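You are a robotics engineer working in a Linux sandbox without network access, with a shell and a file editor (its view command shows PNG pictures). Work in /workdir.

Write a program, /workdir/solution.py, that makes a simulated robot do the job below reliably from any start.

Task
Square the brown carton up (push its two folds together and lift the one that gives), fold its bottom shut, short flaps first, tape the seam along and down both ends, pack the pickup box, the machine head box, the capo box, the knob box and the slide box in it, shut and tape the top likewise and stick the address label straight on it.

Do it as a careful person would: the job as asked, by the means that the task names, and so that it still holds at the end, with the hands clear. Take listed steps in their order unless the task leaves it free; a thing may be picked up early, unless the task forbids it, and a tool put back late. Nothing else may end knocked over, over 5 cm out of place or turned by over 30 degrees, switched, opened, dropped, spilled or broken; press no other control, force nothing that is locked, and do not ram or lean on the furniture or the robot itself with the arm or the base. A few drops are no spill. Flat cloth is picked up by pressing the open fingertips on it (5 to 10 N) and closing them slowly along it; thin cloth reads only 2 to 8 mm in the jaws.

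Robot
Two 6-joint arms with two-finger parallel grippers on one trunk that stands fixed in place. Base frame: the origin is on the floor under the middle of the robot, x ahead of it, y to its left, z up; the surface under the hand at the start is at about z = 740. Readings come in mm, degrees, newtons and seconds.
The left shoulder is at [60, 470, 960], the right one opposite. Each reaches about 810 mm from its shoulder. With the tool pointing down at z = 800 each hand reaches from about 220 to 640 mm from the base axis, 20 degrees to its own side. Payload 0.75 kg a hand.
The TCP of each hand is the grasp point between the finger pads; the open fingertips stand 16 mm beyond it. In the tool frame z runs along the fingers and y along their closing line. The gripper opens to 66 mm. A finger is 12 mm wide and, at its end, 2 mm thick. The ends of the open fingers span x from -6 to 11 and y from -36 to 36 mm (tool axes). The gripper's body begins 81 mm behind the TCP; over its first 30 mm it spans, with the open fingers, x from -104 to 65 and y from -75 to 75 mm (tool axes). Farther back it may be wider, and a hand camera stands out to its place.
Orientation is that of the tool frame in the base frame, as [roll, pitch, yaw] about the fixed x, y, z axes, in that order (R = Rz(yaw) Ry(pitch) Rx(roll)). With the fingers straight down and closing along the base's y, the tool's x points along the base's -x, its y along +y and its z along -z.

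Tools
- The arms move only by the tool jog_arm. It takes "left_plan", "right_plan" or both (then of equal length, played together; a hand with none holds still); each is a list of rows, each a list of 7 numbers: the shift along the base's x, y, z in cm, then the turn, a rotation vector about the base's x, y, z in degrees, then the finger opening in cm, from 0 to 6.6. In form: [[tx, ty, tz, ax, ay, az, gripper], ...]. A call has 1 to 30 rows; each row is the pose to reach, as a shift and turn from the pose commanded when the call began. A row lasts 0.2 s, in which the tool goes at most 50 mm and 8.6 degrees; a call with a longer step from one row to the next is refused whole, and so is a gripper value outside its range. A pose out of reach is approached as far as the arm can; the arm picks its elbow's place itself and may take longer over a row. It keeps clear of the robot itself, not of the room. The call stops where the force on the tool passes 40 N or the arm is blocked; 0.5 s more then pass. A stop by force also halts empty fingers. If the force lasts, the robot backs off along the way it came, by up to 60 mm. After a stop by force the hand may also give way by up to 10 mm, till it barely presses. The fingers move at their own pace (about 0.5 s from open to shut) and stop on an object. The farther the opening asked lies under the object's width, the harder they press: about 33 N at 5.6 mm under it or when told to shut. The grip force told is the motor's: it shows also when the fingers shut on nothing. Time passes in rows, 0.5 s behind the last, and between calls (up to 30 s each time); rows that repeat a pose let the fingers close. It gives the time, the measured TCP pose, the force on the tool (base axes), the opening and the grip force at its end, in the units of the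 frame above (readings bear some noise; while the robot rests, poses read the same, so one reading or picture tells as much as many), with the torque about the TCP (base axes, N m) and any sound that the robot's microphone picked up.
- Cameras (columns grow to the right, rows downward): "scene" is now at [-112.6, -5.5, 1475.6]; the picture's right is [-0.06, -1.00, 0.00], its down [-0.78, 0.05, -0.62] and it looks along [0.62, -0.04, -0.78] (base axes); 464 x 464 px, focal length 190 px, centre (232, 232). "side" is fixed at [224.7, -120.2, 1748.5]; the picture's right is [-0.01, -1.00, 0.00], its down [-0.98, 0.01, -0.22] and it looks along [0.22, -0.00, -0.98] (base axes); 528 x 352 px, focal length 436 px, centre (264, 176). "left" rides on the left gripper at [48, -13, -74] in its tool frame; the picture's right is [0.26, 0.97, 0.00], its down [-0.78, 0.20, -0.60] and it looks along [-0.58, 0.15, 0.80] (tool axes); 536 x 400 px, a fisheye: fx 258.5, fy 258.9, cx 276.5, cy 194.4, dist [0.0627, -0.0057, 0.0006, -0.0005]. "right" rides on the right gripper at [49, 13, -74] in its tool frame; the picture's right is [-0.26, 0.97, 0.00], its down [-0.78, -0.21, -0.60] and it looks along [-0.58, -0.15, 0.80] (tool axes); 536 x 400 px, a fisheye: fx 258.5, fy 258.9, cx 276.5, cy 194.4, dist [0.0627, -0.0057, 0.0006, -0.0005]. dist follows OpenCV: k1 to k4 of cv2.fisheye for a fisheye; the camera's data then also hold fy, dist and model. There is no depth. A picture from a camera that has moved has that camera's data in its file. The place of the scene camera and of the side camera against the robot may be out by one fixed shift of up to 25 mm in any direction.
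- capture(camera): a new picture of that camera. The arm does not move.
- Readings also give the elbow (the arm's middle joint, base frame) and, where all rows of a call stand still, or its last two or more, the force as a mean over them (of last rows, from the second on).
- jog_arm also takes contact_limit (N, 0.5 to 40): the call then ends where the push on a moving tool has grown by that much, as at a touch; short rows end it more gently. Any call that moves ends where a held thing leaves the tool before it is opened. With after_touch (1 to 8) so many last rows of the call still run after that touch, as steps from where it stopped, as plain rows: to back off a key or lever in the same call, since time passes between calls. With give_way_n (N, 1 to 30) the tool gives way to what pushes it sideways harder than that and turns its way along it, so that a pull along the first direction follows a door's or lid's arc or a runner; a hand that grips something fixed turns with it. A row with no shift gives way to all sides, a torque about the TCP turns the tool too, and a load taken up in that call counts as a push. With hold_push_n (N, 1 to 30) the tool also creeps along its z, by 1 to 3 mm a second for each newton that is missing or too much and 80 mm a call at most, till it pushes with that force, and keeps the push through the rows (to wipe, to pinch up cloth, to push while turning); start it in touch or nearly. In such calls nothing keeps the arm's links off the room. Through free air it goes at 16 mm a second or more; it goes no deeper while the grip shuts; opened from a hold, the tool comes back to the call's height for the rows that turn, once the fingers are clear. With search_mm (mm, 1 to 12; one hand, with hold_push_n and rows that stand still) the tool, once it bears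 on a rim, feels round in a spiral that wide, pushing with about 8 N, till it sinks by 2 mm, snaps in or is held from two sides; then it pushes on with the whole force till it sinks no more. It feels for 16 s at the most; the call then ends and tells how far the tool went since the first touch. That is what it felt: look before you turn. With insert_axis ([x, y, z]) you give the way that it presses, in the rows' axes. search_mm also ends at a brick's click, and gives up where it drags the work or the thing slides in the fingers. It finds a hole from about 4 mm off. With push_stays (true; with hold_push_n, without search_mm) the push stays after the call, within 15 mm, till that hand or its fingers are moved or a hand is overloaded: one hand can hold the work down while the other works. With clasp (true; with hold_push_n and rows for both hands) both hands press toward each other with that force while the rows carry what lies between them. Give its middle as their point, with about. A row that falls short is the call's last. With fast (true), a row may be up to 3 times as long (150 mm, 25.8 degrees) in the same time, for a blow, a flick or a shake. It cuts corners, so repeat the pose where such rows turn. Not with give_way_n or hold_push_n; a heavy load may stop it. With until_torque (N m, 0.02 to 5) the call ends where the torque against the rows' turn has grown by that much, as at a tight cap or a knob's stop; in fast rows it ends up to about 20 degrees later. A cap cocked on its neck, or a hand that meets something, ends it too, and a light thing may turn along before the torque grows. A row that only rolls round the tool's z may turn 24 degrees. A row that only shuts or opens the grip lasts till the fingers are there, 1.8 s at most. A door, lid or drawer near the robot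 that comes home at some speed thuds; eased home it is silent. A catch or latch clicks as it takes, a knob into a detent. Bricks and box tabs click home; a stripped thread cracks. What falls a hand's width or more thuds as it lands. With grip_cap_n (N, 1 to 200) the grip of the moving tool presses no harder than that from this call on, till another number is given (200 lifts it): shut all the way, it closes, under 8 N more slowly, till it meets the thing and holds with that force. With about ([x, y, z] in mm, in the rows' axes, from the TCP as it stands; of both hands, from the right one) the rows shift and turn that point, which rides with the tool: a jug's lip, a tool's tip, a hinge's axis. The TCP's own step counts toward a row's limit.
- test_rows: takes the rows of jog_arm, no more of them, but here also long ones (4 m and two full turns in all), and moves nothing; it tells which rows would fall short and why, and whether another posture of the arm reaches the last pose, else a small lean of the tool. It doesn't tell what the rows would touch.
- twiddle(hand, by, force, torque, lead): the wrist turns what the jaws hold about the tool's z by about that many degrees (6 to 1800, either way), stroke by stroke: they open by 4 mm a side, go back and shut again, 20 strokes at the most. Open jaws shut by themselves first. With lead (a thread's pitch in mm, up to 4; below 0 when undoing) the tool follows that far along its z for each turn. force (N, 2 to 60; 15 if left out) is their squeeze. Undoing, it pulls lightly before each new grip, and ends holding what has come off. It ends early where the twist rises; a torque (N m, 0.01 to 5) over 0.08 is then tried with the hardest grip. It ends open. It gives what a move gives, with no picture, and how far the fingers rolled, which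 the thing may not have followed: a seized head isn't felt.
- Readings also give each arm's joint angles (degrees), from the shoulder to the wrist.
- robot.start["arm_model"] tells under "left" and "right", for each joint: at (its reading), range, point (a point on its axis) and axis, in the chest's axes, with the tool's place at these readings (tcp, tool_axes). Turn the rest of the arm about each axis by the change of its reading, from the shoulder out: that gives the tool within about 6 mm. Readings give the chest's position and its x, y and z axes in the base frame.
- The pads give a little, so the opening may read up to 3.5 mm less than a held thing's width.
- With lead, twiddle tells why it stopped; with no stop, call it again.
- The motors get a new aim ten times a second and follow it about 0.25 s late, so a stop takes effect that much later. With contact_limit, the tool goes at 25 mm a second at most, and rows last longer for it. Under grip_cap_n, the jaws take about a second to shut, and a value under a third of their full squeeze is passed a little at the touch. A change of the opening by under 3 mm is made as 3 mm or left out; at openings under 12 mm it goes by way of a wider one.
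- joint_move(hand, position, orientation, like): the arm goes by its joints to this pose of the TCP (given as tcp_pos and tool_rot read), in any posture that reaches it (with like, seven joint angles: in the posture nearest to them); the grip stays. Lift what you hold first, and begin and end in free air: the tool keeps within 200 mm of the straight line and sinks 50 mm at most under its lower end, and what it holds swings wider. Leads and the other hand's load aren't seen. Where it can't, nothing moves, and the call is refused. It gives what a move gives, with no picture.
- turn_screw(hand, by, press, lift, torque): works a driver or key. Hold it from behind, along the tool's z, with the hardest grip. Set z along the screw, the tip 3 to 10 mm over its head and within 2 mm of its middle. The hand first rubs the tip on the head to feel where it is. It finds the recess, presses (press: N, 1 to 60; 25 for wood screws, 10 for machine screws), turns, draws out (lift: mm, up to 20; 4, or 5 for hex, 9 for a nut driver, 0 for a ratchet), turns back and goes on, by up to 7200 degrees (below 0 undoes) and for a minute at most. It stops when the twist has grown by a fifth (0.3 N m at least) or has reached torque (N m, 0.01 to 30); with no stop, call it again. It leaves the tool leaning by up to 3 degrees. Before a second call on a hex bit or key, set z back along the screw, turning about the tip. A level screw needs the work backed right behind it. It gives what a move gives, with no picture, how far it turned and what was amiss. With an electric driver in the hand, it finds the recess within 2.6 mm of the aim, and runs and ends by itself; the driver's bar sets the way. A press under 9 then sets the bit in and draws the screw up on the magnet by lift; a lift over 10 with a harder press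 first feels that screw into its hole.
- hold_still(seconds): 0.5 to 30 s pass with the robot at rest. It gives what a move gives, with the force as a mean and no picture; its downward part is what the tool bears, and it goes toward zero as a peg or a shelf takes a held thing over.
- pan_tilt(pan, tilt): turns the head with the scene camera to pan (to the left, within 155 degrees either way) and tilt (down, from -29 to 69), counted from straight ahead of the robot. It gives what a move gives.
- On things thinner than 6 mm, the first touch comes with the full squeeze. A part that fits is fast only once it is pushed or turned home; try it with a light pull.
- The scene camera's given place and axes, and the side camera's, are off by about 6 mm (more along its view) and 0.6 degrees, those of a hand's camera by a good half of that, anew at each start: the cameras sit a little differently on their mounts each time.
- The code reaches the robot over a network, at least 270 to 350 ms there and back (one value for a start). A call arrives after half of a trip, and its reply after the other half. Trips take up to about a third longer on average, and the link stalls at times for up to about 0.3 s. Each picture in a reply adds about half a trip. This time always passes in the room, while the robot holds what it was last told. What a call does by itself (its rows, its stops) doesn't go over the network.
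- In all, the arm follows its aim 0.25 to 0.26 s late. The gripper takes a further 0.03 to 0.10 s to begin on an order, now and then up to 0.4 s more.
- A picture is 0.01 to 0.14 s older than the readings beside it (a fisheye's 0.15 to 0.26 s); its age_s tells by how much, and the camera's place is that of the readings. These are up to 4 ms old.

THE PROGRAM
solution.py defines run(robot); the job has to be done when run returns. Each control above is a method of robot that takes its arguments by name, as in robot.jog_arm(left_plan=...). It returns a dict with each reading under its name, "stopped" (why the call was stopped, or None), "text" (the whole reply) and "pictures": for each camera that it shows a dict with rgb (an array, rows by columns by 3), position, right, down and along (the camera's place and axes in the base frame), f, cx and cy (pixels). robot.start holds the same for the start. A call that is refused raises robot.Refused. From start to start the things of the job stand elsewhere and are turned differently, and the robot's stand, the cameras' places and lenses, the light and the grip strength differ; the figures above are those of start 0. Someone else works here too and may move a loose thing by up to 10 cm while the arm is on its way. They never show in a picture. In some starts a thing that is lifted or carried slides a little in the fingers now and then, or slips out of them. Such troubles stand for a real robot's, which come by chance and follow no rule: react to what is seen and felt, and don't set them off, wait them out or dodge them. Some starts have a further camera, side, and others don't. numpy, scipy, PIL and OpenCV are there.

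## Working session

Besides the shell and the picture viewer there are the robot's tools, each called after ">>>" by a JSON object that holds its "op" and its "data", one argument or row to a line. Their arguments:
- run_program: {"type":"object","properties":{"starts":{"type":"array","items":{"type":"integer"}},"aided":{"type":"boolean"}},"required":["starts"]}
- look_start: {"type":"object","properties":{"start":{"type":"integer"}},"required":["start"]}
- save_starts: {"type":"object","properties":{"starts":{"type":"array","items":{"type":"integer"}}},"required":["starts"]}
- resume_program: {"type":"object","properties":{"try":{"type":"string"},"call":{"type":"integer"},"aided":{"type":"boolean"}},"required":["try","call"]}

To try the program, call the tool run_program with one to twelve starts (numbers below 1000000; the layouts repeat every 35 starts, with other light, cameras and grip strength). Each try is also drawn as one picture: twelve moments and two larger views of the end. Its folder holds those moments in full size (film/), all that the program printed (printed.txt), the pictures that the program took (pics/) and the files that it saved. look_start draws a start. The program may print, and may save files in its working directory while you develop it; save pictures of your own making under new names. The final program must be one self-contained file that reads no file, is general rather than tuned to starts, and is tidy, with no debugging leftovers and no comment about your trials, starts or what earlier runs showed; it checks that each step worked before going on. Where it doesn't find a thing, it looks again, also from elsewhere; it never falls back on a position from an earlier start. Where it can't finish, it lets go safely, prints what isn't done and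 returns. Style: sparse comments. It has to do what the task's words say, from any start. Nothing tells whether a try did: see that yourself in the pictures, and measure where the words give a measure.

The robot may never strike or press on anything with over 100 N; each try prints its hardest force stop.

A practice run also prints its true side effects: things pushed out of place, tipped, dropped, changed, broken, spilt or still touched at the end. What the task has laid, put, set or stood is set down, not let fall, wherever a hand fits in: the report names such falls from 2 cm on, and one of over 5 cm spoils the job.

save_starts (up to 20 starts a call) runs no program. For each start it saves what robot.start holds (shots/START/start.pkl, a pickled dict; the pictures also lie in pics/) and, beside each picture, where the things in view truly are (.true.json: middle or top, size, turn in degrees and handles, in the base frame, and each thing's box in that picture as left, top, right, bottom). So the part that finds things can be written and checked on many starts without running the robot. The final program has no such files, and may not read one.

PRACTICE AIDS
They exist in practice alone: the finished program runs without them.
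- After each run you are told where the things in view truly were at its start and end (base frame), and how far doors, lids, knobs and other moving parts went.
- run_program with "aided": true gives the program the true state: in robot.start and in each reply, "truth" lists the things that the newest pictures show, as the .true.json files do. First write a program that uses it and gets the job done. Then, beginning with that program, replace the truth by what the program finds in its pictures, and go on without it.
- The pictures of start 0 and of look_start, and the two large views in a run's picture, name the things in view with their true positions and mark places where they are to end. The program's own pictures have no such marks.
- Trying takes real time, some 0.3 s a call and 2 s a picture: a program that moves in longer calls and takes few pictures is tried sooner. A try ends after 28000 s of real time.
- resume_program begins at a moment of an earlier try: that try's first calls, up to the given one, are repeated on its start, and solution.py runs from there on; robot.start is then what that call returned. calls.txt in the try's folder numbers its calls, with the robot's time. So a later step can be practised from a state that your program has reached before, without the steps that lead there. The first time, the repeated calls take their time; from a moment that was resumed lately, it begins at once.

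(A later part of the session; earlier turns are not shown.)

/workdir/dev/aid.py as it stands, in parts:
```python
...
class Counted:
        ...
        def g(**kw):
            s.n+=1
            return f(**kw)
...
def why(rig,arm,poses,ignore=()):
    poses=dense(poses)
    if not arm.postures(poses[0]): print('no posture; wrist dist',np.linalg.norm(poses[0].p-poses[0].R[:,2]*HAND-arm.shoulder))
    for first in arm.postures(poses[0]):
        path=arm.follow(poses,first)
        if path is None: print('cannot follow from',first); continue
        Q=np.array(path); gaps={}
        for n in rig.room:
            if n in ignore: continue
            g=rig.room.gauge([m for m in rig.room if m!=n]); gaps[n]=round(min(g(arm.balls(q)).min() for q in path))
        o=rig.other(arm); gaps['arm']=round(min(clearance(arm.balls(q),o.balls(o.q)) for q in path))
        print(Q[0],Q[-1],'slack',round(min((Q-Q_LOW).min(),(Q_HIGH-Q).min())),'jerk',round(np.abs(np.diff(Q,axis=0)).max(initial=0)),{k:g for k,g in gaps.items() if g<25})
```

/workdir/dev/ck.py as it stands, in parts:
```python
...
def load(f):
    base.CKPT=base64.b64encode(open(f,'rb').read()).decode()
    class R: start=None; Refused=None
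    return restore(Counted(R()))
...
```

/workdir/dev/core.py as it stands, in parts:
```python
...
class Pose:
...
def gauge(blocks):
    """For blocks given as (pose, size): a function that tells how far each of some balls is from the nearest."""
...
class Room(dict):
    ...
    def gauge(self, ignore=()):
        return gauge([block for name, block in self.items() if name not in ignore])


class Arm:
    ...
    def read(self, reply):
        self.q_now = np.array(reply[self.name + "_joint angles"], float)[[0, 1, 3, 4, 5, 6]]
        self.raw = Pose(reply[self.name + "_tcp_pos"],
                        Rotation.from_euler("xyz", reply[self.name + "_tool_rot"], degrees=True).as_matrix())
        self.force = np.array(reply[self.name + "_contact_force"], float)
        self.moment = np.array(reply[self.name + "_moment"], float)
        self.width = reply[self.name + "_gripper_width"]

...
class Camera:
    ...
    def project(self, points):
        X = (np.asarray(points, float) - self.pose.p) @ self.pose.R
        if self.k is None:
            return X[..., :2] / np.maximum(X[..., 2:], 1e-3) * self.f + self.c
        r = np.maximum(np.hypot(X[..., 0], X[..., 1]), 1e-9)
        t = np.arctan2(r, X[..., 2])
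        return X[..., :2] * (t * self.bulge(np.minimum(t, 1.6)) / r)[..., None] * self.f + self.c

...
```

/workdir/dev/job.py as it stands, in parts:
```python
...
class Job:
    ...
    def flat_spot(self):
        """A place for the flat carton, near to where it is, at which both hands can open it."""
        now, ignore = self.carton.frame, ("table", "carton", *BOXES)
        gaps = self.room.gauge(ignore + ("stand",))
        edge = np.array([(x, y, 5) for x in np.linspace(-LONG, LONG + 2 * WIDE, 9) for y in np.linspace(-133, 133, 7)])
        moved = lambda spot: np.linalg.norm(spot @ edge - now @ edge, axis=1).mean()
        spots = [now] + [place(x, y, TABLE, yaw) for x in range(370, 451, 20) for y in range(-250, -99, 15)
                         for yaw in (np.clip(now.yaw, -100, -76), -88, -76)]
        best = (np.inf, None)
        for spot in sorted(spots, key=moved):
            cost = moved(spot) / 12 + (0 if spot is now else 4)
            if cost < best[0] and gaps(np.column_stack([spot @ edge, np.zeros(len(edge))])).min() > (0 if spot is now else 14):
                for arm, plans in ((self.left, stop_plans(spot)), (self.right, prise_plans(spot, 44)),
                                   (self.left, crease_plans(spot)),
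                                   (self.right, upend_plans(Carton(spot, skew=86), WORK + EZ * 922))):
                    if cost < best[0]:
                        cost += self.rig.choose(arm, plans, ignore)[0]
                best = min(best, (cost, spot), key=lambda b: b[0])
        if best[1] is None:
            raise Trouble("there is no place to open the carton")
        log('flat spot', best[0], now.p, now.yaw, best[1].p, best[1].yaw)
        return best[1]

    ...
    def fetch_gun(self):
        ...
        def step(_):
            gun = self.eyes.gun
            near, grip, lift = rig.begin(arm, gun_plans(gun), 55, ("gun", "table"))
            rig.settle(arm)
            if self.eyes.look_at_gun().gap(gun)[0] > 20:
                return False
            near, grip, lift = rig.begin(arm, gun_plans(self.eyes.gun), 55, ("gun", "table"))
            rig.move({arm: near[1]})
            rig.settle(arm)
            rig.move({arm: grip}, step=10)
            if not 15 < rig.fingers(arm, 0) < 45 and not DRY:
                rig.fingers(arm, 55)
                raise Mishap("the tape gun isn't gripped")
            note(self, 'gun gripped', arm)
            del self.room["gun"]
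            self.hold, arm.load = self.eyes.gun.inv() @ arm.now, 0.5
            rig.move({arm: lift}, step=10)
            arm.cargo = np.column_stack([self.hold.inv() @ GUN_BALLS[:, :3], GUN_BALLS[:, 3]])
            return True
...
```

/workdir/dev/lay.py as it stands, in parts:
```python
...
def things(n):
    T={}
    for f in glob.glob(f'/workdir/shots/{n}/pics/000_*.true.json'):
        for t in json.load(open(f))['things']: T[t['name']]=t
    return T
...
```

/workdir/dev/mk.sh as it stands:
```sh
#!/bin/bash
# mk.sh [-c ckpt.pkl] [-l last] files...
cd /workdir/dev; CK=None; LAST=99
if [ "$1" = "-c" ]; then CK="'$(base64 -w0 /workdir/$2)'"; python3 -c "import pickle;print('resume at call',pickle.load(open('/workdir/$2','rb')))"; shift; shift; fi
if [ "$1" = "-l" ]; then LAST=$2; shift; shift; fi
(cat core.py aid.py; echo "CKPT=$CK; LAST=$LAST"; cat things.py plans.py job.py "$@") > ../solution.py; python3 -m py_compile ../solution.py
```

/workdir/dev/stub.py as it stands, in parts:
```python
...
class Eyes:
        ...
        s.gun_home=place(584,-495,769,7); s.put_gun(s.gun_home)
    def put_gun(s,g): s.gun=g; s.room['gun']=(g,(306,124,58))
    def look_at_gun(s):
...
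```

```bash
cd /workdir/dev; cat gunpos.py; python3 - <<'E'
import sys; sys.path.insert(0,'/workdir/dev')
from lay import things
import numpy as np
for n in range(35):
    T=things(n); t=T['brown carton inside']; a=np.radians(t['yaw']); c=np.array(t['top'][:2])+44*np.array([-np.sin(a),np.cos(a)]); g=T.get('red tape gun'); l=T['address label']
    print(n,'flat',c.round(),t['yaw'],'label',l['centre'][:2],l['yaw']+90,g and (g['centre'],g['yaw']) or '')
E
```

```text
from base import *
from PIL import Image
ims=[]
for n in range(35):
    s=pickle.load(open(f'/workdir/shots/{n}/start.pkl','rb'))
    c=Camera(s['pictures']['side' if 'side' in s['pictures'] and 0 else 'scene'])
    X,Y=np.meshgrid(np.arange(800,150,-5.),np.arange(700,-800,-5.),indexing='ij')
    uv=c.project(np.stack([X,Y,X*0+755],-1)).astype('f4')
    im=cv2.remap(c.rgb,uv[...,0],uv[...,1],cv2.INTER_LINEAR)
    for x in (300,500,700): im[(800-x)//5,::4]=255
    for y in (-600,-400,-200,0,200,400): im[::4,(700-y)//5]=255
    cv2.putText(im,str(n),(2,14),0,0.5,(255,255,0),1); ims.append(im)
Image.fromarray(np.vstack([np.hstack(ims[i*5:i*5+5]) for i in range(7)])).save('/workdir/v/a.png')
0 flat [ 449. -266.] -75.0 label [538.0, 56.0] 30.0 
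1 flat [ 438. -217.] -67.0 label [604.0, 77.0] 29.0 
2 flat [412. -52.] -85.0 label [584.0, 273.0] -8.0 
3 flat [ 428. -295.] -90.0 label [527.0, 24.0] -3.0 
4 flat [ 479. -215.] -81.0 label [584.0, 133.0] 0.0 ([499.0, -593.0, 769.0], 13.0)
5 flat [ 459. -280.] -90.0 label [570.0, 20.0] 0.0 
6 flat [ 498. -317.] -78.0 label [594.0, 35.0] 11.0 
7 flat [ 471. -252.] -93.0 label [597.0, 100.0] -16.0 
8 flat [431. -96.] -79.0 label [547.0, 245.0] 9.0 
9 flat [ 496. -272.] -91.0 label [607.0, 31.0] 4.0 
10 flat [ 444. -293.] -87.0 label [597.0, 43.0] -11.0 
11 flat [ 397. -192.] -68.0 label [578.0, 171.0] 17.0 
12 flat [ 386. -118.] -71.0 label [528.0, 229.0] 3.0 
13 flat [ 468. -227.] -80.0 label [609.0, 91.0] -31.0 ([506.0, -615.0, 769.0], -9.0)
14 flat [ 454. -138.] -90.0 label [557.0, 184.0] -10.0 
15 flat [ 502. -230.] -90.0 label [570.0, 120.0] 0.0 
16 flat [ 361. -280.] -58.0 label [537.0, 40.0] 17.0 
17 flat [ 459. -280.] -90.0 label [570.0, 20.0] 0.0 
18 flat [ 479. -218.] -96.0 label [523.0, 93.0] 2.0 
19 flat [ 398. -213.] -88.0 label [524.0, 190.0] 4.0 
20 flat [ 449. -114.] -72.0 label [580.0, 274.0] -9.0 
21 flat [ 349. -101.] -87.0 label [576.0, 178.0] -16.0 
22 flat [ 433. -165.] -77.0 label [519.0, 185.0] -6.0 
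23 flat [ 358. -118.] -76.0 label [569.0, 150.0] 19.0 
24 flat [ 324. -131.] -1.0 label [506.0, 249.0] -6.0 
25 flat [ 410. -192.] -69.0 label [533.0, 125.0] -17.0 
26 flat [ 409. -330.] -90.0 label [520.0, -30.0] 0.0 
27 flat [ 409. -130.] -90.0 label [520.0, 170.0] 0.0 
28 flat [ 398. -170.] -81.0 label [458.0, 78.0] 0.0 
29 flat [ 372. -229.] -76.0 label [528.0, 129.0] 6.0 
30 flat [ 372. -223.] -88.0 label [446.0, 59.0] -23.0 
31 flat [ 520. -322.] -102.0 label [578.0, -27.0] 19.0 
32 flat [ 484. -150.] -98.0 label [520.0, 170.0] 0.0 
33 flat [462. -90.] -89.0 label [627.0, 212.0] 11.0 
34 flat [ 359. -180.] -90.0 label [470.0, 120.0] 0.0 
```

```bash
cd /workdir/dev; cat > gunpos.py <<'E'
import pickle
exec(open('core.py').read())
from PIL import Image
ims=[]
for n in range(35):
    s=pickle.load(open(f'/workdir/shots/{n}/start.pkl','rb'))
    c=Camera(s['pictures']['scene'])
    X,Y=np.meshgrid(np.arange(800,150,-4.),np.arange(100,-900,-4.),indexing='ij')
    uv=c.project(np.stack([X,Y,X*0+755],-1)).astype('f4')
    im=cv2.remap(c.rgb,uv[...,0],uv[...,1],cv2.INTER_LINEAR); im=np.clip(im*1.3,0,255).astype('u1')
    for x in (300,500,700): im[(800-x)//4,::4]=255
    for y in (-800,-600,-400,-200,0): im[::4,(100-y)//4]=255
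    cv2.putText(im,str(n),(2,14),0,0.5,(255,255,0),1); ims.append(im)
ims.append(im*0)
Image.fromarray(np.vstack([np.hstack(ims[i*6:i*6+6]) for i in range(6)])).save('/workdir/v/a.png')
E
python3 gunpos.py
```

```text
(no output)
```

View /workdir/v/a.png

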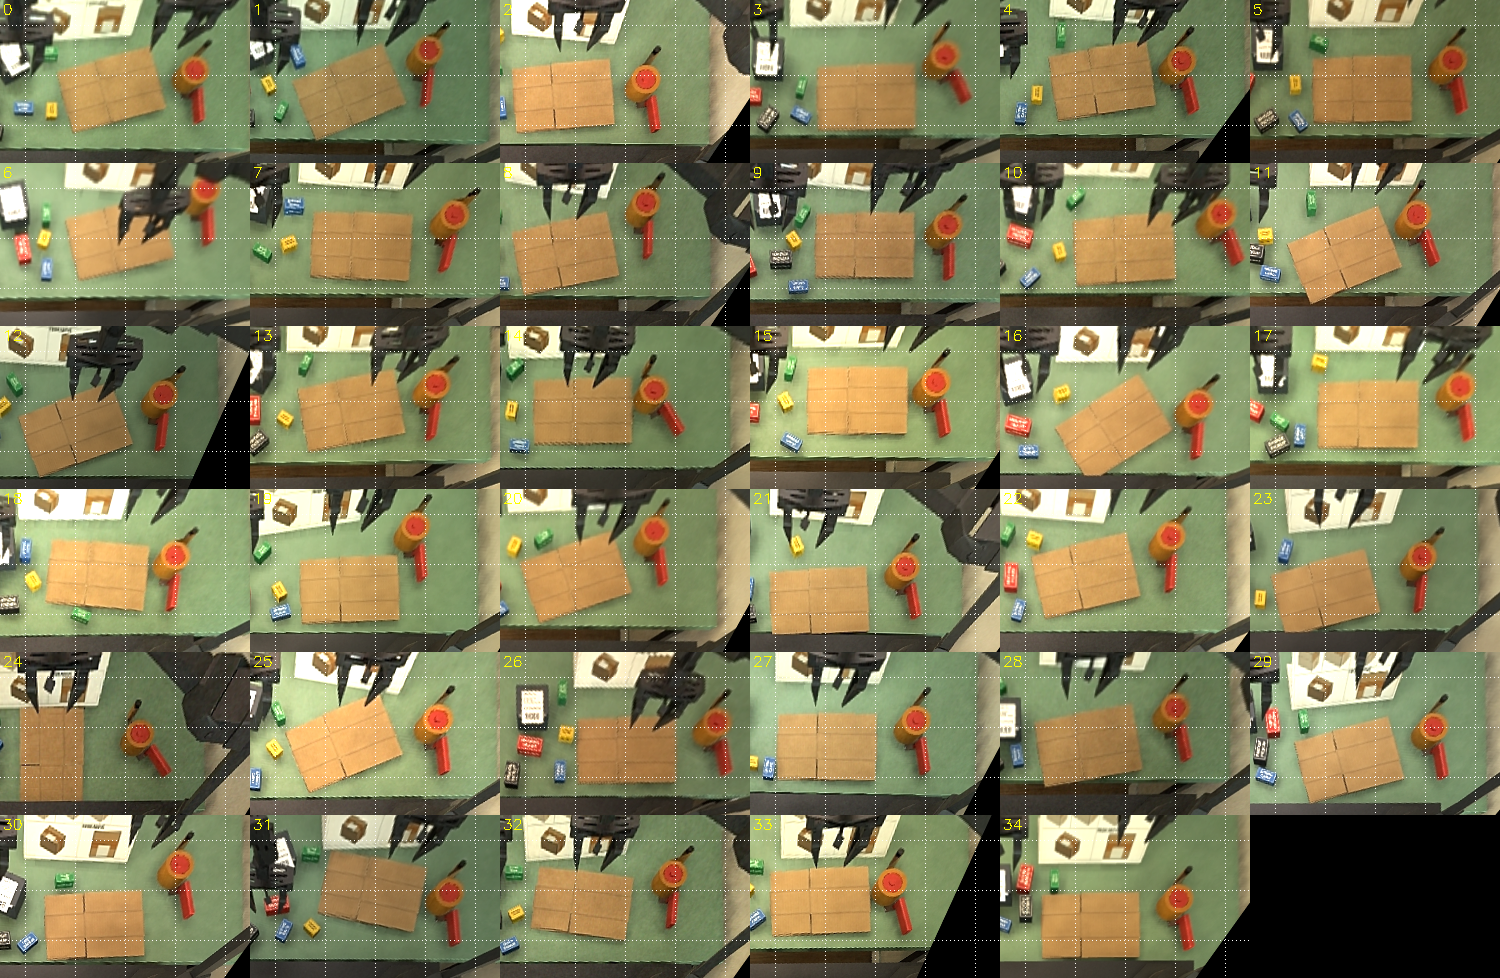

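```bash
cd /workdir/dev; python3 - <<'E'
s=open('core.py').read()
s=s.replace("if name not in ignore])","if not name.startswith(ignore)])")
open('core.py','w').write(s)
s=open('job.py').read()
s=s.replace('del self.room["gun"]','del self.room["gun"], self.room["gun handle"]')
s=s.replace("for y in range(-250, -99, 15)","for y in range(-250, 21, 15)")
open('job.py','w').write(s)
s=open('stub.py').read()
s=s.replace("s.room['gun']=(g,(306,124,58))","s.room['gun']=(g@Pose((25,7,0)),(108,108,58)); s.room['gun handle']=(g@Pose((0,-25,0)),(306,44,32))")
open('stub.py','w').write(s)
s=open('aid.py').read()
s=s.replace("g=rig.room.gauge([m for m in rig.room if m!=n])","g=gauge([rig.room[n]])")
open('aid.py','w').write(s)
E
cat > d.sh <<'E'
#!/bin/bash
cd /workdir/dev; python3 dry.py ${1:-20} 2>&1 | grep -v '^    ' | tail -${2:-8} | cut -c1-200
E
chmod +x d.sh; ./mk.sh stub.py && time ./d.sh; cut -c1-130 /tmp/dry/log.txt | grep -E '^(=|begin|MIS|flat|reloc)'
```

```text
Traceback (most recent call last):
  File "/workdir/dev/dry.py", line 48, in <module>
  File "/workdir/solution.py", line 1502, in run
  File "/workdir/solution.py", line 1105, in make_room
  File "/workdir/solution.py", line 1074, in clear
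  File "/workdir/solution.py", line 949, in retry
<run_path>.Trouble: the boxes are in the carton's way
===== 0 find the things t 0.0 call 0
===== 1 make room t 0.0 call 0
flat spot 41.960685824210614 [ 448.8 -114.4  740. ] -72.0 [450. -70. 740.] -88.0
relocate capo box left [327. 122. 753.] [370. 260. 753.] 0.0
begin right 2.5 [1] 20 [-25.4  -1.4  95.   36.9 108.3 -79.8]
begin left 0.9 [0] 1 [51.7 25.1 96.1  1.3 59.2 -2.8]
begin left 2.4 [0] 1 [  33.3   17.2  113.1    1.3   50.2 -145.2]
relocate knob box left [588.  58. 754.] [290. 320. 754.] 0.0
begin left 12.3 [0] 1 [39.3 55.3 45.2 -6.7 53.  18.1]
begin left 19.7 [0] 1 [ 47.2  -4.4 151.6 -56.9  24.3 100.9]
relocate machine head box left [428. 164. 756.] [290.  40. 756.] 59.99999999999999
begin left 1.1 [0] 1 [ 39.   31.5  83.8   1.3  65.2 108.5]
begin left 0.4 [0] 1 [ 61.1  34.1  82.3   1.3  64.1 122.6]
relocate machine head box left [290.   39.9 756. ] [290.  40. 756.] 59.99999999999999
begin left 0.0 [0] 1 [ 61.1  32.9  81.3   1.3  66.2 122.6]
begin left 0.1 [0] 1 [ 61.1  34.1  82.3   1.3  64.1 122.6]
relocate machine head box left [290.   39.9 756. ] [290.  40. 756.] 59.99999999999999
begin left 0.0 [0] 1 [ 61.1  32.9  81.3   1.3  66.2 122.6]
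begin left 0.1 [0] 1 [ 61.1  34.1  82.3   1.3  64.1 122.6]
relocate machine head box left [290.   39.9 756. ] [290.  40. 756.] 59.99999999999999
begin left 0.0 [0] 1 [ 61.1  32.9  81.3   1.3  66.2 122.6]
begin left 0.1 [0] 1 [ 61.1  34.1  82.3   1.3  64.1 122.6]
relocate machine head box left [290.   39.9 756. ] [290.  40. 756.] 59.99999999999999
begin left 0.0 [0] 1 [ 61.1  32.9  81.3   1.3  66.2 122.6]
begin left 0.1 [0] 1 [ 61.1  34.1  82.3   1.3  64.1 122.6]
relocate machine head box left [290.   39.9 756. ] [290.  40. 756.] 59.99999999999999
begin left 0.0 [0] 1 [ 61.1  32.9  81.3   1.3  66.2 122.9]
begin left 0.1 [0] 1 [ 61.1  34.1  82.3   1.3  64.1 122.6]
relocate machine head box left [290.   39.9 756. ] [290.  40. 756.] 59.99999999999999
begin left 0.0 [0] 1 [ 61.1  32.9  81.3   1.3  66.2 122.6]
begin left 0.1 [0] 1 [ 61.1  34.1  82.3   1.3  64.1 122.6]
relocate machine head box left [290.   39.9 756. ] [290.  40. 756.] 59.99999999999999
begin left 0.0 [0] 1 [ 61.1  32.9  81.3   1.3  66.2 122.6]
begin left 0.1 [0] 1 [ 61.1  34.1  82.3   1.3  64.1 122.6]
relocate machine head box left [289.9  39.9 756. ] [290.  40. 756.] 59.99999999999999
begin left 0.0 [0] 1 [ 61.1  32.9  81.3   1.3  66.2 122.6]
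begin left 0.1 [0] 1 [ 61.1  34.1  82.3   1.3  64.1 122.6]
relocate machine head box left [289.9  39.9 756. ] [290.  40. 756.] 59.99999999999999
begin left 0.0 [0] 1 [ 61.1  32.9  81.3   1.3  66.2 122.6]
begin left 0.1 [0] 1 [ 61.1  34.1  82.3   1.3  64.1 122.6]
relocate machine head box left [289.8  39.8 756. ] [290.  40. 756.] 59.99999999999999
begin left 0.0 [0] 1 [ 61.1  32.9  81.3   1.3  66.2 122.6]
begin left 0.1 [0] 1 [ 61.1  34.1  82.3   1.3  64.1 122.6]
relocate machine head box left [289.6  39.7 756. ] [290.  40. 756.] 59.99999999999999
begin left 0.0 [0] 1 [ 61.1  32.9  81.3   1.3  66.2 122.6]
begin left 0.1 [0] 1 [ 61.1  34.1  82.3   1.3  64.1 122.6]
relocate machine head box left [289.4  39.6 756. ] [290.  40. 756.] 59.99999999999999
begin left 0.0 [0] 1 [ 61.2  32.9  81.3   1.3  66.2 122.6]
begin left 0.1 [0] 1 [ 61.1  34.1  82.3   1.3  64.1 122.6]
relocate machine head box left [289.   39.4 756. ] [290.  40. 756.] 59.99999999999999
begin left 0.0 [0] 1 [ 61.2  32.9  81.3   1.3  66.2 122.6]
begin left 0.1 [0] 1 [ 61.1  34.1  82.3   1.3  64.1 122.6]
real	0m47.032s
user	0m46.139s
sys	0m0.097s
```

```bash
cd /workdir/dev; ls; wc -l *.py; cat mk.sh d.sh
```

```text
aid.py
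base.py
cam.py
cart.py
ck.py
clasp.py
core.py
d.sh
dbg.py
dry.py
f1.py
f2.py
f3.py
feas.py
flap.py
gunlib.py
gunpos.py
job.py
kin.py
lay.py
lib0.py
mk.sh
mont.py
old
ortho.py
p.sh
pics.sh
plans.py
q.sh
stub.py
things.py
    88 aid.py
   593 base.py
    24 cam.py
    15 cart.py
     8 ck.py
    22 clasp.py
   532 core.py
     1 dbg.py
    48 dry.py
    24 f1.py
     6 f2.py
     8 f3.py
    19 feas.py
    52 flap.py
    15 gunlib.py
    15 gunpos.py
   528 job.py
    32 kin.py
    30 lay.py
    48 lib0.py
    18 mont.py
    17 ortho.py
   230 plans.py
    66 stub.py
    58 things.py
  2497 total
#!/bin/bash
# mk.sh [-c ckpt.pkl] [-l last] files...
cd /workdir/dev; CK=None; LAST=99
if [ "$1" = "-c" ]; then CK="'$(base64 -w0 /workdir/$2)'"; python3 -c "import pickle;print('resume at call',pickle.load(open('/workdir/$2','rb')))"; shift; shift; fi
if [ "$1" = "-l" ]; then LAST=$2; shift; shift; fi
(cat core.py aid.py; echo "CKPT=$CK; LAST=$LAST"; cat things.py plans.py job.py "$@") > ../solution.py; python3 -m py_compile ../solution.py
#!/bin/bash
cd /workdir/dev; python3 dry.py ${1:-20} 2>&1 | grep -v '^    ' | tail -${2:-8} | cut -c1-200
```

```bash
cd /workdir/dev; cat core.py
```

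```text
import re
import time

import cv2
import numpy as np
from scipy import ndimage
from scipy.optimize import least_squares, minimize
from scipy.spatial.transform import Rotation


class Trouble(Exception):
    """A step failed in a way that the program can't mend."""


class Mishap(Trouble):
    """A move ended early; the step may be tried again."""


# ---------------------------------------------------------------- geometry

def V(*a):
    return np.array(a, float)


EX, EY, EZ = np.eye(3)
TABLE = 740.0


def unit(v):
    v = np.asarray(v, float)
    return v / np.linalg.norm(v)


def sind(a):
    return np.sin(np.radians(a))


def cosd(a):
    return np.cos(np.radians(a))


def wrap(a, period=360.0):
    return (a + period / 2) % period - period / 2


def heading(v):
    return np.degrees(np.arctan2(v[1], v[0]))


def Rx(a):
    c, s = cosd(a), sind(a)
    return np.array([[1, 0, 0], [0, c, -s], [0, s, c]])


def Ry(a):
    c, s = cosd(a), sind(a)
    return np.array([[c, 0, s], [0, 1, 0], [-s, 0, c]])


def Rz(a):
    c, s = cosd(a), sind(a)
    return np.array([[c, -s, 0], [s, c, 0], [0, 0, 1]])


def turn(v):
    return cv2.Rodrigues(np.radians(np.asarray(v, float)))[0]


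def turn_of(R):
    return Rotation.from_matrix(R).as_rotvec(degrees=True)


def axes(z, x=None, y=None):
    z = unit(z)
    x = unit(np.cross(y, z)) if x is None else unit(x - z * np.dot(x, z))
    return np.stack([x, np.cross(z, x), z], 1)


class Pose:
    def __init__(self, p=(0, 0, 0), R=np.eye(3)):
        self.p, self.R = np.array(p, float), np.array(R, float)

    def __matmul__(self, other):
        if isinstance(other, Pose):
            return Pose(self.p + self.R @ other.p, self.R @ other.R)
        return np.asarray(other, float) @ self.R.T + self.p

    def __add__(self, shift):
        return Pose(self.p + shift, self.R)

    def __sub__(self, shift):
        return Pose(self.p - shift, self.R)

    @property
    def yaw(self):
        return heading(self.R[:, 0])

    def inv(self):
        return Pose(-self.R.T @ self.p, self.R.T)

    def toward(self, other, t):
        return Pose(self.p + (other.p - self.p) * t, turn(turn_of(other.R @ self.R.T) * t) @ self.R)

    def gap(self, other):
        return np.linalg.norm(other.p - self.p), np.linalg.norm(turn_of(other.R @ self.R.T))

    def turned(self, by, about):
        R = turn(by)
        return Pose(about + R @ (self.p - about), R @ self.R)


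def place(x, y, z, yaw):
    return Pose((x, y, z), Rz(yaw))


def pointing(head, lean, roll=0.0):
    """Tool axes: fingers leaning from straight down toward a heading, rolled about themselves."""
    return Rz(head) @ Ry(180 - lean) @ Rz(roll)


def tip(point, R):
    """The tool pose that has the middle of the fingertips at a point."""
    return Pose(point - R[:, 2] * 16, R)


def finger(point, R, side, opening=66.0):
    """The tool pose that has one fingertip, the one toward a side, at a point."""
    return tip(point - R[:, 1] * np.sign(R[:, 1] @ side) * (opening / 2 + 1), R)


def resting(point, R, opening):
    """The tool pose that has the fingertips' lowest edge level with a point and their foremost edge over it."""
    corners = np.array([[x, y * (opening / 2 + 2), 16] for x in (-6, 6) for y in (-1, 1)]) @ R.T
    ahead, low = unit(R[:, 2] * V(1, 1, 0)), corners[:, 2].min()
    return Pose(point - EZ * low - ahead * (corners[corners[:, 2] < low + 12] @ ahead).max(), R)


# ---------------------------------------------------------------- arms

UPPER, FORE, HAND, CRANK = 305.85, 300.0, 199.8, 11.23
Q_LOW, Q_HIGH = V(-173, -102, 26, -172, -102, -171), V(173, 68, 175, 172, 123, 171)
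SAG = V(0, 0.567, 0.245, 2.19, 1.02, 3.0)
STICTION = V(0.19, 0.45, 0.32, 0.15, 0.26, 0.3)
HAND_BALLS = np.array([[0, 0, -160, 42], [0, 0, -120, 42], [0, 50, -96, 34], [0, -50, -96, 34], [-83, 0, -125, 34],
                       [-45, 0, -110, 26], [52, 0, -76, 22], [0, 0, -55, 34], [0, 0, -22, 18], [2, 0, 6, 10]], float)


def clearance(a, b):
    return (np.linalg.norm(a[:, None, :3] - b[None, :, :3], axis=2) - a[:, None, 3] - b[None, :, 3]).min()


def dense(poses, step=25.0, swing=6.0):
    out = poses[:1]
    for a, b in zip(poses, poses[1:]):
        count = max(1, int(np.ceil(max(np.divide(a.gap(b), (step, swing))))))
        out += [a.toward(b, (i + 1) / count) for i in range(count)]
    return out


def gauge(blocks):
    """For blocks given as (pose, size): a function that tells how far each of some balls is from the nearest."""
    p, R, half = (np.array(a) for a in zip(*((pose.p, pose.R, np.divide(size, 2)) for pose, size in blocks)))

    def gaps(balls):
        d = np.abs((balls[None, :, :3] - p[:, None]) @ R) - half[:, None]
        return (np.linalg.norm(np.maximum(d, 0), axis=2) + np.minimum(d.max(2), 0)).min(0) - balls[:, 3]
    return gaps


class Room(dict):
    """What the arms must keep off, as named blocks."""

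    def __init__(self):
        super().__init__(table=(Pose((500, 0, TABLE - 100)), (1400, 3000, 200)),
                         stand=(Pose((-130, 0, 730)), (600, 1400, 200)), mast=(Pose((-130, 0, 1200)), (120, 120, 800)))

    def gauge(self, ignore=()):
        return gauge([block for name, block in self.items() if not name.startswith(ignore)])


class Arm:
    def __init__(self, name, start):
        self.name = name
        self.side = 1.0 if name == "left" else -1.0
        self.shoulder = V(60, 470 * self.side, 960)
        self.offset, self.shift = np.zeros(6), np.zeros(3)
        self.way, self.trim = np.zeros(6), np.zeros(6)
        self.load, self.cargo, self.astray = 0.0, np.zeros((0, 4)), False
        self.read(start)
        self.grip = 0.0 if start[name + '_grip_force'] > 5 else min(self.width, 66.0)
        self.q = self.q_now
        self.sent = self.fk(self.q + self.lead(self.q, self.way))

    def read(self, reply):
        self.q_now = np.array(reply[self.name + "_joint angles"], float)[[0, 1, 3, 4, 5, 6]]
        self.raw = Pose(reply[self.name + "_tcp_pos"],
                        Rotation.from_euler("xyz", reply[self.name + "_tool_rot"], degrees=True).as_matrix())
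        self.force = np.array(reply[self.name + "_contact_force"], float)
        self.moment = np.array(reply[self.name + "_moment"], float)
        self.width = reply[self.name + "_gripper_width"]

    @property
    def now(self):
        return self.true(self.q_now) @ self.fk(self.q_now).inv() @ self.raw

    @property
    def aim(self):
        return self.true(self.q)

    def true(self, q):
        return self.fk(q + self.offset) + self.shift

    def chain(self, q):
        s = -self.side
        A = Rz(s * q[0])
        elbow = self.shoulder + A @ Ry(q[1] + CRANK) @ EZ * UPPER
        B = A @ Ry(q[1] + q[2] - 90)
        wrist = elbow + B[:, 0] * FORE
        C = B @ Rx(s * q[3])
        D = C @ Ry(q[4]) @ Rx(s * q[5])
        spin = np.array([s * EZ, A[:, 1], A[:, 1], s * B[:, 0], C[:, 1], s * D[:, 0]])
        return Pose(wrist + D[:, 0] * HAND, D @ Ry(90)), elbow, wrist, spin

    def fk(self, q):
        return self.chain(q)[0]

    def balls(self, q):
        """The arm as balls: rows of x, y, z, radius."""
        tool, elbow, wrist, _ = self.chain(q + self.offset)
        t, hand = np.arange(1, 7)[:, None] / 6, np.vstack([HAND_BALLS, self.cargo])
        points = np.vstack([self.shoulder + (elbow - self.shoulder) * t, elbow + (wrist - elbow) * t,
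                            tool @ hand[:, :3]])
        return np.column_stack([points + self.shift, np.r_[[48] * 6, [40] * 6, hand[:, 3]]])

    def postures(self, pose):
        raw = pose - self.shift
        s = -self.side
        d = raw.p - raw.R[:, 2] * HAND - self.shoulder
        r, D = np.hypot(d[0], d[1]), np.linalg.norm(d)
        if D > UPPER + FORE - 1 or r < 60:
            return []
        a = np.degrees(np.arctan2(r, d[2]) - np.arccos((UPPER ** 2 + D * D - FORE ** 2) / (2 * UPPER * D)))
        f = np.degrees(np.arctan2(UPPER * cosd(a) - d[2], r - UPPER * sind(a)))
        M = (Rz(heading(d)) @ Ry(f)).T @ raw.R @ Ry(-90)
        found = []
        for k in (1, -1):
            q = V(s * heading(d), a - CRANK, f + 90 - a + CRANK,
                  s * np.degrees(np.arctan2(k * M[1, 0], -k * M[2, 0])),
                  k * np.degrees(np.arccos(np.clip(M[0, 0], -1, 1))),
                  s * np.degrees(np.arctan2(k * M[0, 1], k * M[0, 2]))) - self.offset
            if np.all(q >= Q_LOW) and np.all(q <= Q_HIGH):
                found.append(q)
        return found

    def ik(self, pose, near):
        return min(self.postures(pose), key=lambda q: np.abs(q - near).max(), default=None)

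    def lead(self, q, way):
        """What to add to the joint angles so that the soft, sticky joints come to rest at q."""
        tool, elbow, wrist, spin = self.chain(q)
        pivots = np.array([self.shoulder, self.shoulder, elbow, wrist, wrist, wrist])
        lever = lambda p: np.cross(spin, p - pivots)[:, 2] / 1000
        moment = (1 + self.load) * lever(tool.p) + 3.65 * lever(wrist) - 0.038 * np.cross(spin, tool.R[:, 0])[:, 2]
        moment[1] += 1.56 * lever(elbow)[1]
        sag = -moment * SAG
        return self.trim - sag + way * (STICTION + 0.56 * np.abs(sag))

    def follow(self, poses, start=None):
        """Joint angles along poses, or None where the arm can't follow them in one posture."""
        q, path = self.q if start is None else start, []
        for pose in poses:
            nxt = self.ik(pose, q)
            if nxt is None or np.abs(nxt - q).max() > 45:
                return None
            path.append(nxt)
            q = nxt
        return path


class Rig:
    def __init__(self, robot):
        self.robot = robot
        self.left, self.right = Arm("left", robot.start), Arm("right", robot.start)
        self.arms = (self.left, self.right)
        self.reply = robot.start
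        self.room, self.sounds = Room(), []
        self.dice = np.random.default_rng(0)

    def other(self, arm):
        return self.right if arm is self.left else self.left

    def take(self, reply):
        self.reply = reply
        self.sounds += [line for line in reply["text"].split("\n") if "heard" in line]
        for arm in self.arms:
            arm.read(reply)
        return reply

    def resync(self, arm):
        """After a stop, what the motors are told is known only roughly."""
        arm.q, arm.astray = arm.q_now, True
        arm.sent = arm.fk(arm.q + arm.lead(arm.q, arm.way))

    def anchor(self, arm):
        arm.trim = np.zeros(6)
        pose = arm.fk(arm.q + arm.lead(arm.q, arm.way))
        try:
            self.take(self.robot.joint_move(
                hand=arm.name, position=pose.p.tolist(), like=np.insert(arm.q, 2, 0).tolist(),
                orientation=Rotation.from_matrix(pose.R).as_euler("xyz", degrees=True).tolist()))
            arm.sent, arm.astray = pose, False
        except self.robot.Refused:
            log('ANCHOR refused')

    def play(self, tracks, carrying=False, **options):
        """Run joint tracks {arm: [(q, grip)]} of one length. Tells why they stopped, if they did."""
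        last, steps = {arm: (arm.q, arm.way, arm.sent, arm.grip) for arm in tracks}, []
        for goals in zip(*tracks.values()):
            step = {}
            for arm, (q, grip) in zip(tracks, goals):
                way = np.clip(last[arm][1] + (q - last[arm][0]) / 0.15, -1, 1)
                step[arm] = (q, way, arm.fk(q + arm.lead(q, way)), grip)
            parts = int(max(max(np.divide(last[arm][2].gap(step[arm][2]), (48, 8.3))) for arm in tracks)) + 1
            steps += [{arm: (q, way, last[arm][2].toward(pose, (i + 1) / parts), grip)
                       for arm, (q, way, pose, grip) in step.items()} for i in range(parts)]
            last = step
        for first in range(0, len(steps), 30):
            batch = steps[first:first + 30]
            plans = {arm.name + "_plan": [[*((pose.p - arm.sent.p) / 10).tolist(),
                                           *turn_of(pose.R @ arm.sent.R.T).tolist(), float(grip) / 10]
                                          for _, _, pose, grip in (step[arm] for step in batch)] for arm in tracks}
            reply = self.take(self.robot.jog_arm(**plans, **options))
            stop = reply["stopped"]
            for arm in tracks:
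                arm.q, arm.way, arm.sent, arm.grip = batch[-1][arm]
                if arm.name + " hand out of reach" in reply["text"]:
                    stop = stop or "out of reach"
            if stop:
                for arm in self.arms if "measured one" in stop and "force" in stop else tracks:
                    self.resync(arm)
                log('STOP', stop, [l for l in reply['text'].split('\n') if 'reach' in l])
                row = re.search(r"row (\d+).*left the tool", stop)
                if row and not carrying:
                    rest = steps[first + int(row.group(1)):] or steps[-1:]
                    return self.play({arm: [(step[arm][0], step[arm][3]) for step in rest] for arm in tracks}, **options)
                return stop
        return None

    def move(self, ways, step=25.0, swing=6.0, **options):
        """Straight moves through way points: {arm: [pose or (pose, grip)]}, the lists of one length."""
        ways = {arm: way if isinstance(way, list) else [way] for arm, way in ways.items()}
        at = {arm: (arm.aim, arm.grip) for arm in ways}
        poses, grips = {arm: [] for arm in ways}, {arm: [] for arm in ways}
        for k in range(len(next(iter(ways.values())))):
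            goal = {arm: way[k] if isinstance(way[k], tuple) else (way[k], at[arm][1]) for arm, way in ways.items()}
            count = max(1, *(int(np.ceil(max(np.divide(at[arm][0].gap(goal[arm][0]), (step, swing))) - 1e-6))
                             for arm in ways))
            for arm in ways:
                poses[arm] += [at[arm][0].toward(goal[arm][0], (i + 1) / count) for i in range(count)]
                grips[arm] += [goal[arm][1]] * count
            at = goal
        tracks = {}
        for arm in ways:
            path = arm.follow(poses[arm])
            if path is None:
                raise Mishap(f"the {arm.name} arm can't reach {np.round(poses[arm][-1].p)}")
            tracks[arm] = list(zip(path, grips[arm]))
        stop = self.play(tracks, **options)
        if stop:
            raise Mishap(stop)

    def rate(self, arm, poses, ignore=(), beside=None):
        """The best way for an arm along poses: (cost, joint path). The cost is infinite where there is none."""
        poses, gap, best = dense(poses), self.room.gauge(ignore), (np.inf, None)
        for first in arm.postures(poses[0]):
            path = arm.follow(poses, first)
            if path is None:
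                continue
            Q = np.array(path)
            balls = [arm.balls(q) for q in path[::2] + path[-1:]]
            balls = np.vstack(balls)
            free = min(gap(balls).min(), np.inf if beside is None else clearance(balls, beside) + 10)
            slack = min((Q - Q_LOW).min(), (Q_HIGH - Q).min())
            jerk = np.abs(np.diff(Q, axis=0)).max(initial=0)
            if free > -4 and slack > 4 and jerk < 25:
                cost = (max(0, 20 - free) + max(0, 15 - slack) + max(0, jerk - 10) + max(0, 20 - np.abs(Q[:, 4]).min()) / 2
                        + np.abs(first - arm.q).max() / 60)
                best = min(best, (cost, path), key=lambda b: b[0])
        return best

    def route(self, arm, goal, ignore=()):
        """Joint way points to a posture, clear of the room and the other arm."""
        gap, beside = self.room.gauge(ignore), self.other(arm).balls(self.other(arm).q)

        def free(q):
            balls = arm.balls(q)
            return min(gap(balls).min(), clearance(balls, beside), clearance(balls[12:], balls[:4]) + 20,
                       np.linalg.norm(balls[9:, :2] - arm.shoulder[:2], axis=1).min() - 100)

        def legs(a, b):
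            # The rolls can't be steered while the wrist is nearly straight.
            if abs(a[3] - b[3]) < 6 or (a[4] * b[4] > 0 and min(abs(a[4]), abs(b[4])) > 18):
                return [[b]]
            bends = [np.copysign(max(abs(q[4]), 25), q[4]) for q in (a, b)] + [np.copysign(25, q[4]) for q in (a, b)]
            return [[np.r_[a[:4], bend, a[5]], np.r_[b[:4], bend, b[5]], b] for bend in bends]

        ends = [(q, free(q)) for q in (arm.q, goal)]

        def passable(a, b):
            for t in np.linspace(0, 1, int(np.abs((b - a) * V(1, 1, 1, 0.5, 0.5, 0.3)).max() / 2.5) + 2)[1:]:
                q = a + (b - a) * t
                need = min(20, *(room - 3 + np.abs(q - end).max() / 2 for end, room in ends))
                if np.any(q < Q_LOW) or np.any(q > Q_HIGH) or free(q) < need:
                    return False
            return True

        def through(stops):
            way = [arm.q]
            for stop in stops:
                leg = next((leg for leg in legs(way[-1], stop) if all(map(passable, way[-1:] + leg, leg))), None)
                if leg is None:
                    return None
                way += leg
            return way[1:]

        raised = lambda q, by: q - V(0, by, 0, 0, 0, 0)
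        tries = [[goal]] + [[raised(arm.q, a), raised(goal, b), goal]
                            for a, b in ((12, 12), (0, 25), (25, 0), (25, 25), (40, 40))]
        for k in range(300):
            if k >= len(tries):
                jolt = lambda: self.dice.normal(0, 1, 6) * V(20, 15, 20, 25, 30, 30)
                tries.append([raised(arm.q, 25) + jolt(), raised(goal, 25) + jolt(), goal])
            way = through(tries[k])
            if way:
                return way
        raise Trouble(f"the {arm.name} arm finds no free way")

    def travel(self, arm, goal, grip=None, ignore=(), **options):
        for _ in range(3):
            track, at, arm.trim = [], arm.q, np.zeros(6)
            for q in self.route(arm, goal, ignore):
                probe = [arm.fk(at + (q - at) * t) for t in np.linspace(0, 1, 13)]
                steps = np.array([a.gap(b) for a, b in zip(probe, probe[1:])]).max(0) * 12
                count = int(np.ceil(max(steps[0] / 32, steps[1] / 6.5, np.abs(q - at).max() / 9)))
                track += [(at + (q - at) * (i + 1) / count, arm.grip if grip is None else grip) for i in range(count)]
                at = q
            stop = self.play({arm: track or [(goal, arm.grip if grip is None else grip)]}, **options)
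            if np.abs(arm.q_now - goal).max() < 12 and not stop:
                if arm.astray:
                    self.anchor(arm)
                return
            log('TRAVEL MISS', arm.name, stop, arm.q_now, goal)
            arm.q = arm.q_now if np.abs(arm.q_now - arm.q).max() > 12 else arm.q
        raise Trouble(f"the {arm.name} arm doesn't get where it is sent")

    def choose(self, arm, plans, ignore=(), beside=None):
        """The best of some plans, each a list of legs of poses: (cost, plan, first posture)."""
        best = (np.inf, None, None)
        for k, plan in enumerate(plans):
            cost, path = self.rate(arm, sum(plan, []), ignore, beside)
            if cost + 0.1 * k < best[0]:
                best = (cost + 0.1 * k, plan, path[0])
            if best[0] < 2.5 + 0.1 * k:
                break
        return best

    def begin(self, arm, plans, grip=None, ignore=(), beside=None, **options):
        """Go to the start of the best of some plans, and give that plan."""
        other = self.other(arm)
        cost, plan, first = self.choose(arm, plans, ignore, other.balls(other.q) if beside is None else beside)
        log('begin', arm.name, round(cost, 1), plan and [i for i, p in enumerate(plans) if p is plan], len(plans), first)
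        if plan is None:
            raise Mishap(f"the {arm.name} arm can't work at {np.round(plans[0][-1][-1].p)}")
        self.travel(arm, first, grip, **options)
        return plan

    def settle(self, *arms, within=1.5, tries=3):
        """Take out what is left between the aim and the reading. For free air only."""
        for _ in range(tries):
            off = [arm for arm in arms if arm.now.gap(arm.aim)[0] > within or arm.now.gap(arm.aim)[1] > 1.0]
            if not off:
                return
            for arm in off:
                miss = arm.q - arm.q_now
                miss[np.abs(miss) < 0.07] = 0
                arm.trim = np.clip(arm.trim + 0.8 * miss, -4, 4)
                arm.way = np.where(miss == 0, arm.way, np.sign(miss))
            self.play({arm: [(arm.q, arm.grip)] for arm in off})

    def fingers(self, arm, grip, **options):
        arm.grip = grip
        self.take(self.robot.jog_arm(**{arm.name + "_plan": [[0, 0, 0, 0, 0, 0, grip / 10]]}, **options))
        return arm.width


# ---------------------------------------------------------------- cameras

class Camera:
    def __init__(self, picture):
        self.rgb = picture.get("rgb")
        u, _, vt = np.linalg.svd(np.stack([picture["right"], picture["down"], picture["along"]], 1))
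        self.pose = Pose(picture["position"], u @ vt)
        self.f, self.c = V(picture["f"], picture.get("fy", picture["f"])), V(picture["cx"], picture["cy"]) - 0.5
        self.k = np.array(picture["dist"], float) if picture.get("model") == "fisheye" else None

    def bulge(self, t):
        t2 = t * t
        return 1 + t2 * (self.k[0] + t2 * (self.k[1] + t2 * (self.k[2] + t2 * self.k[3])))

    def project(self, points):
        X = (np.asarray(points, float) - self.pose.p) @ self.pose.R
        if self.k is None:
            return X[..., :2] / np.maximum(X[..., 2:], 1e-3) * self.f + self.c
        r = np.maximum(np.hypot(X[..., 0], X[..., 1]), 1e-9)
        t = np.arctan2(r, X[..., 2])
        return X[..., :2] * (t * self.bulge(np.minimum(t, 1.6)) / r)[..., None] * self.f + self.c

    def rays(self, pixels):
        m = (np.asarray(pixels, float) - self.c) / self.f
        if self.k is None:
            X = np.concatenate([m, np.ones_like(m[..., :1])], -1)
        else:
            t = d = np.maximum(np.linalg.norm(m, axis=-1), 1e-9)
            for _ in range(8):
                t = d / self.bulge(t)
            X = np.concatenate([m * (np.sin(t) / d)[..., None], np.cos(t)[..., None]], -1)
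        X = X @ self.pose.R.T
        return X / np.linalg.norm(X, axis=-1, keepdims=True)

    def on_level(self, pixels, z):
        d = self.rays(pixels)
        return self.pose.p + d * ((z - self.pose.p[2]) / d[..., 2])[..., None]
```

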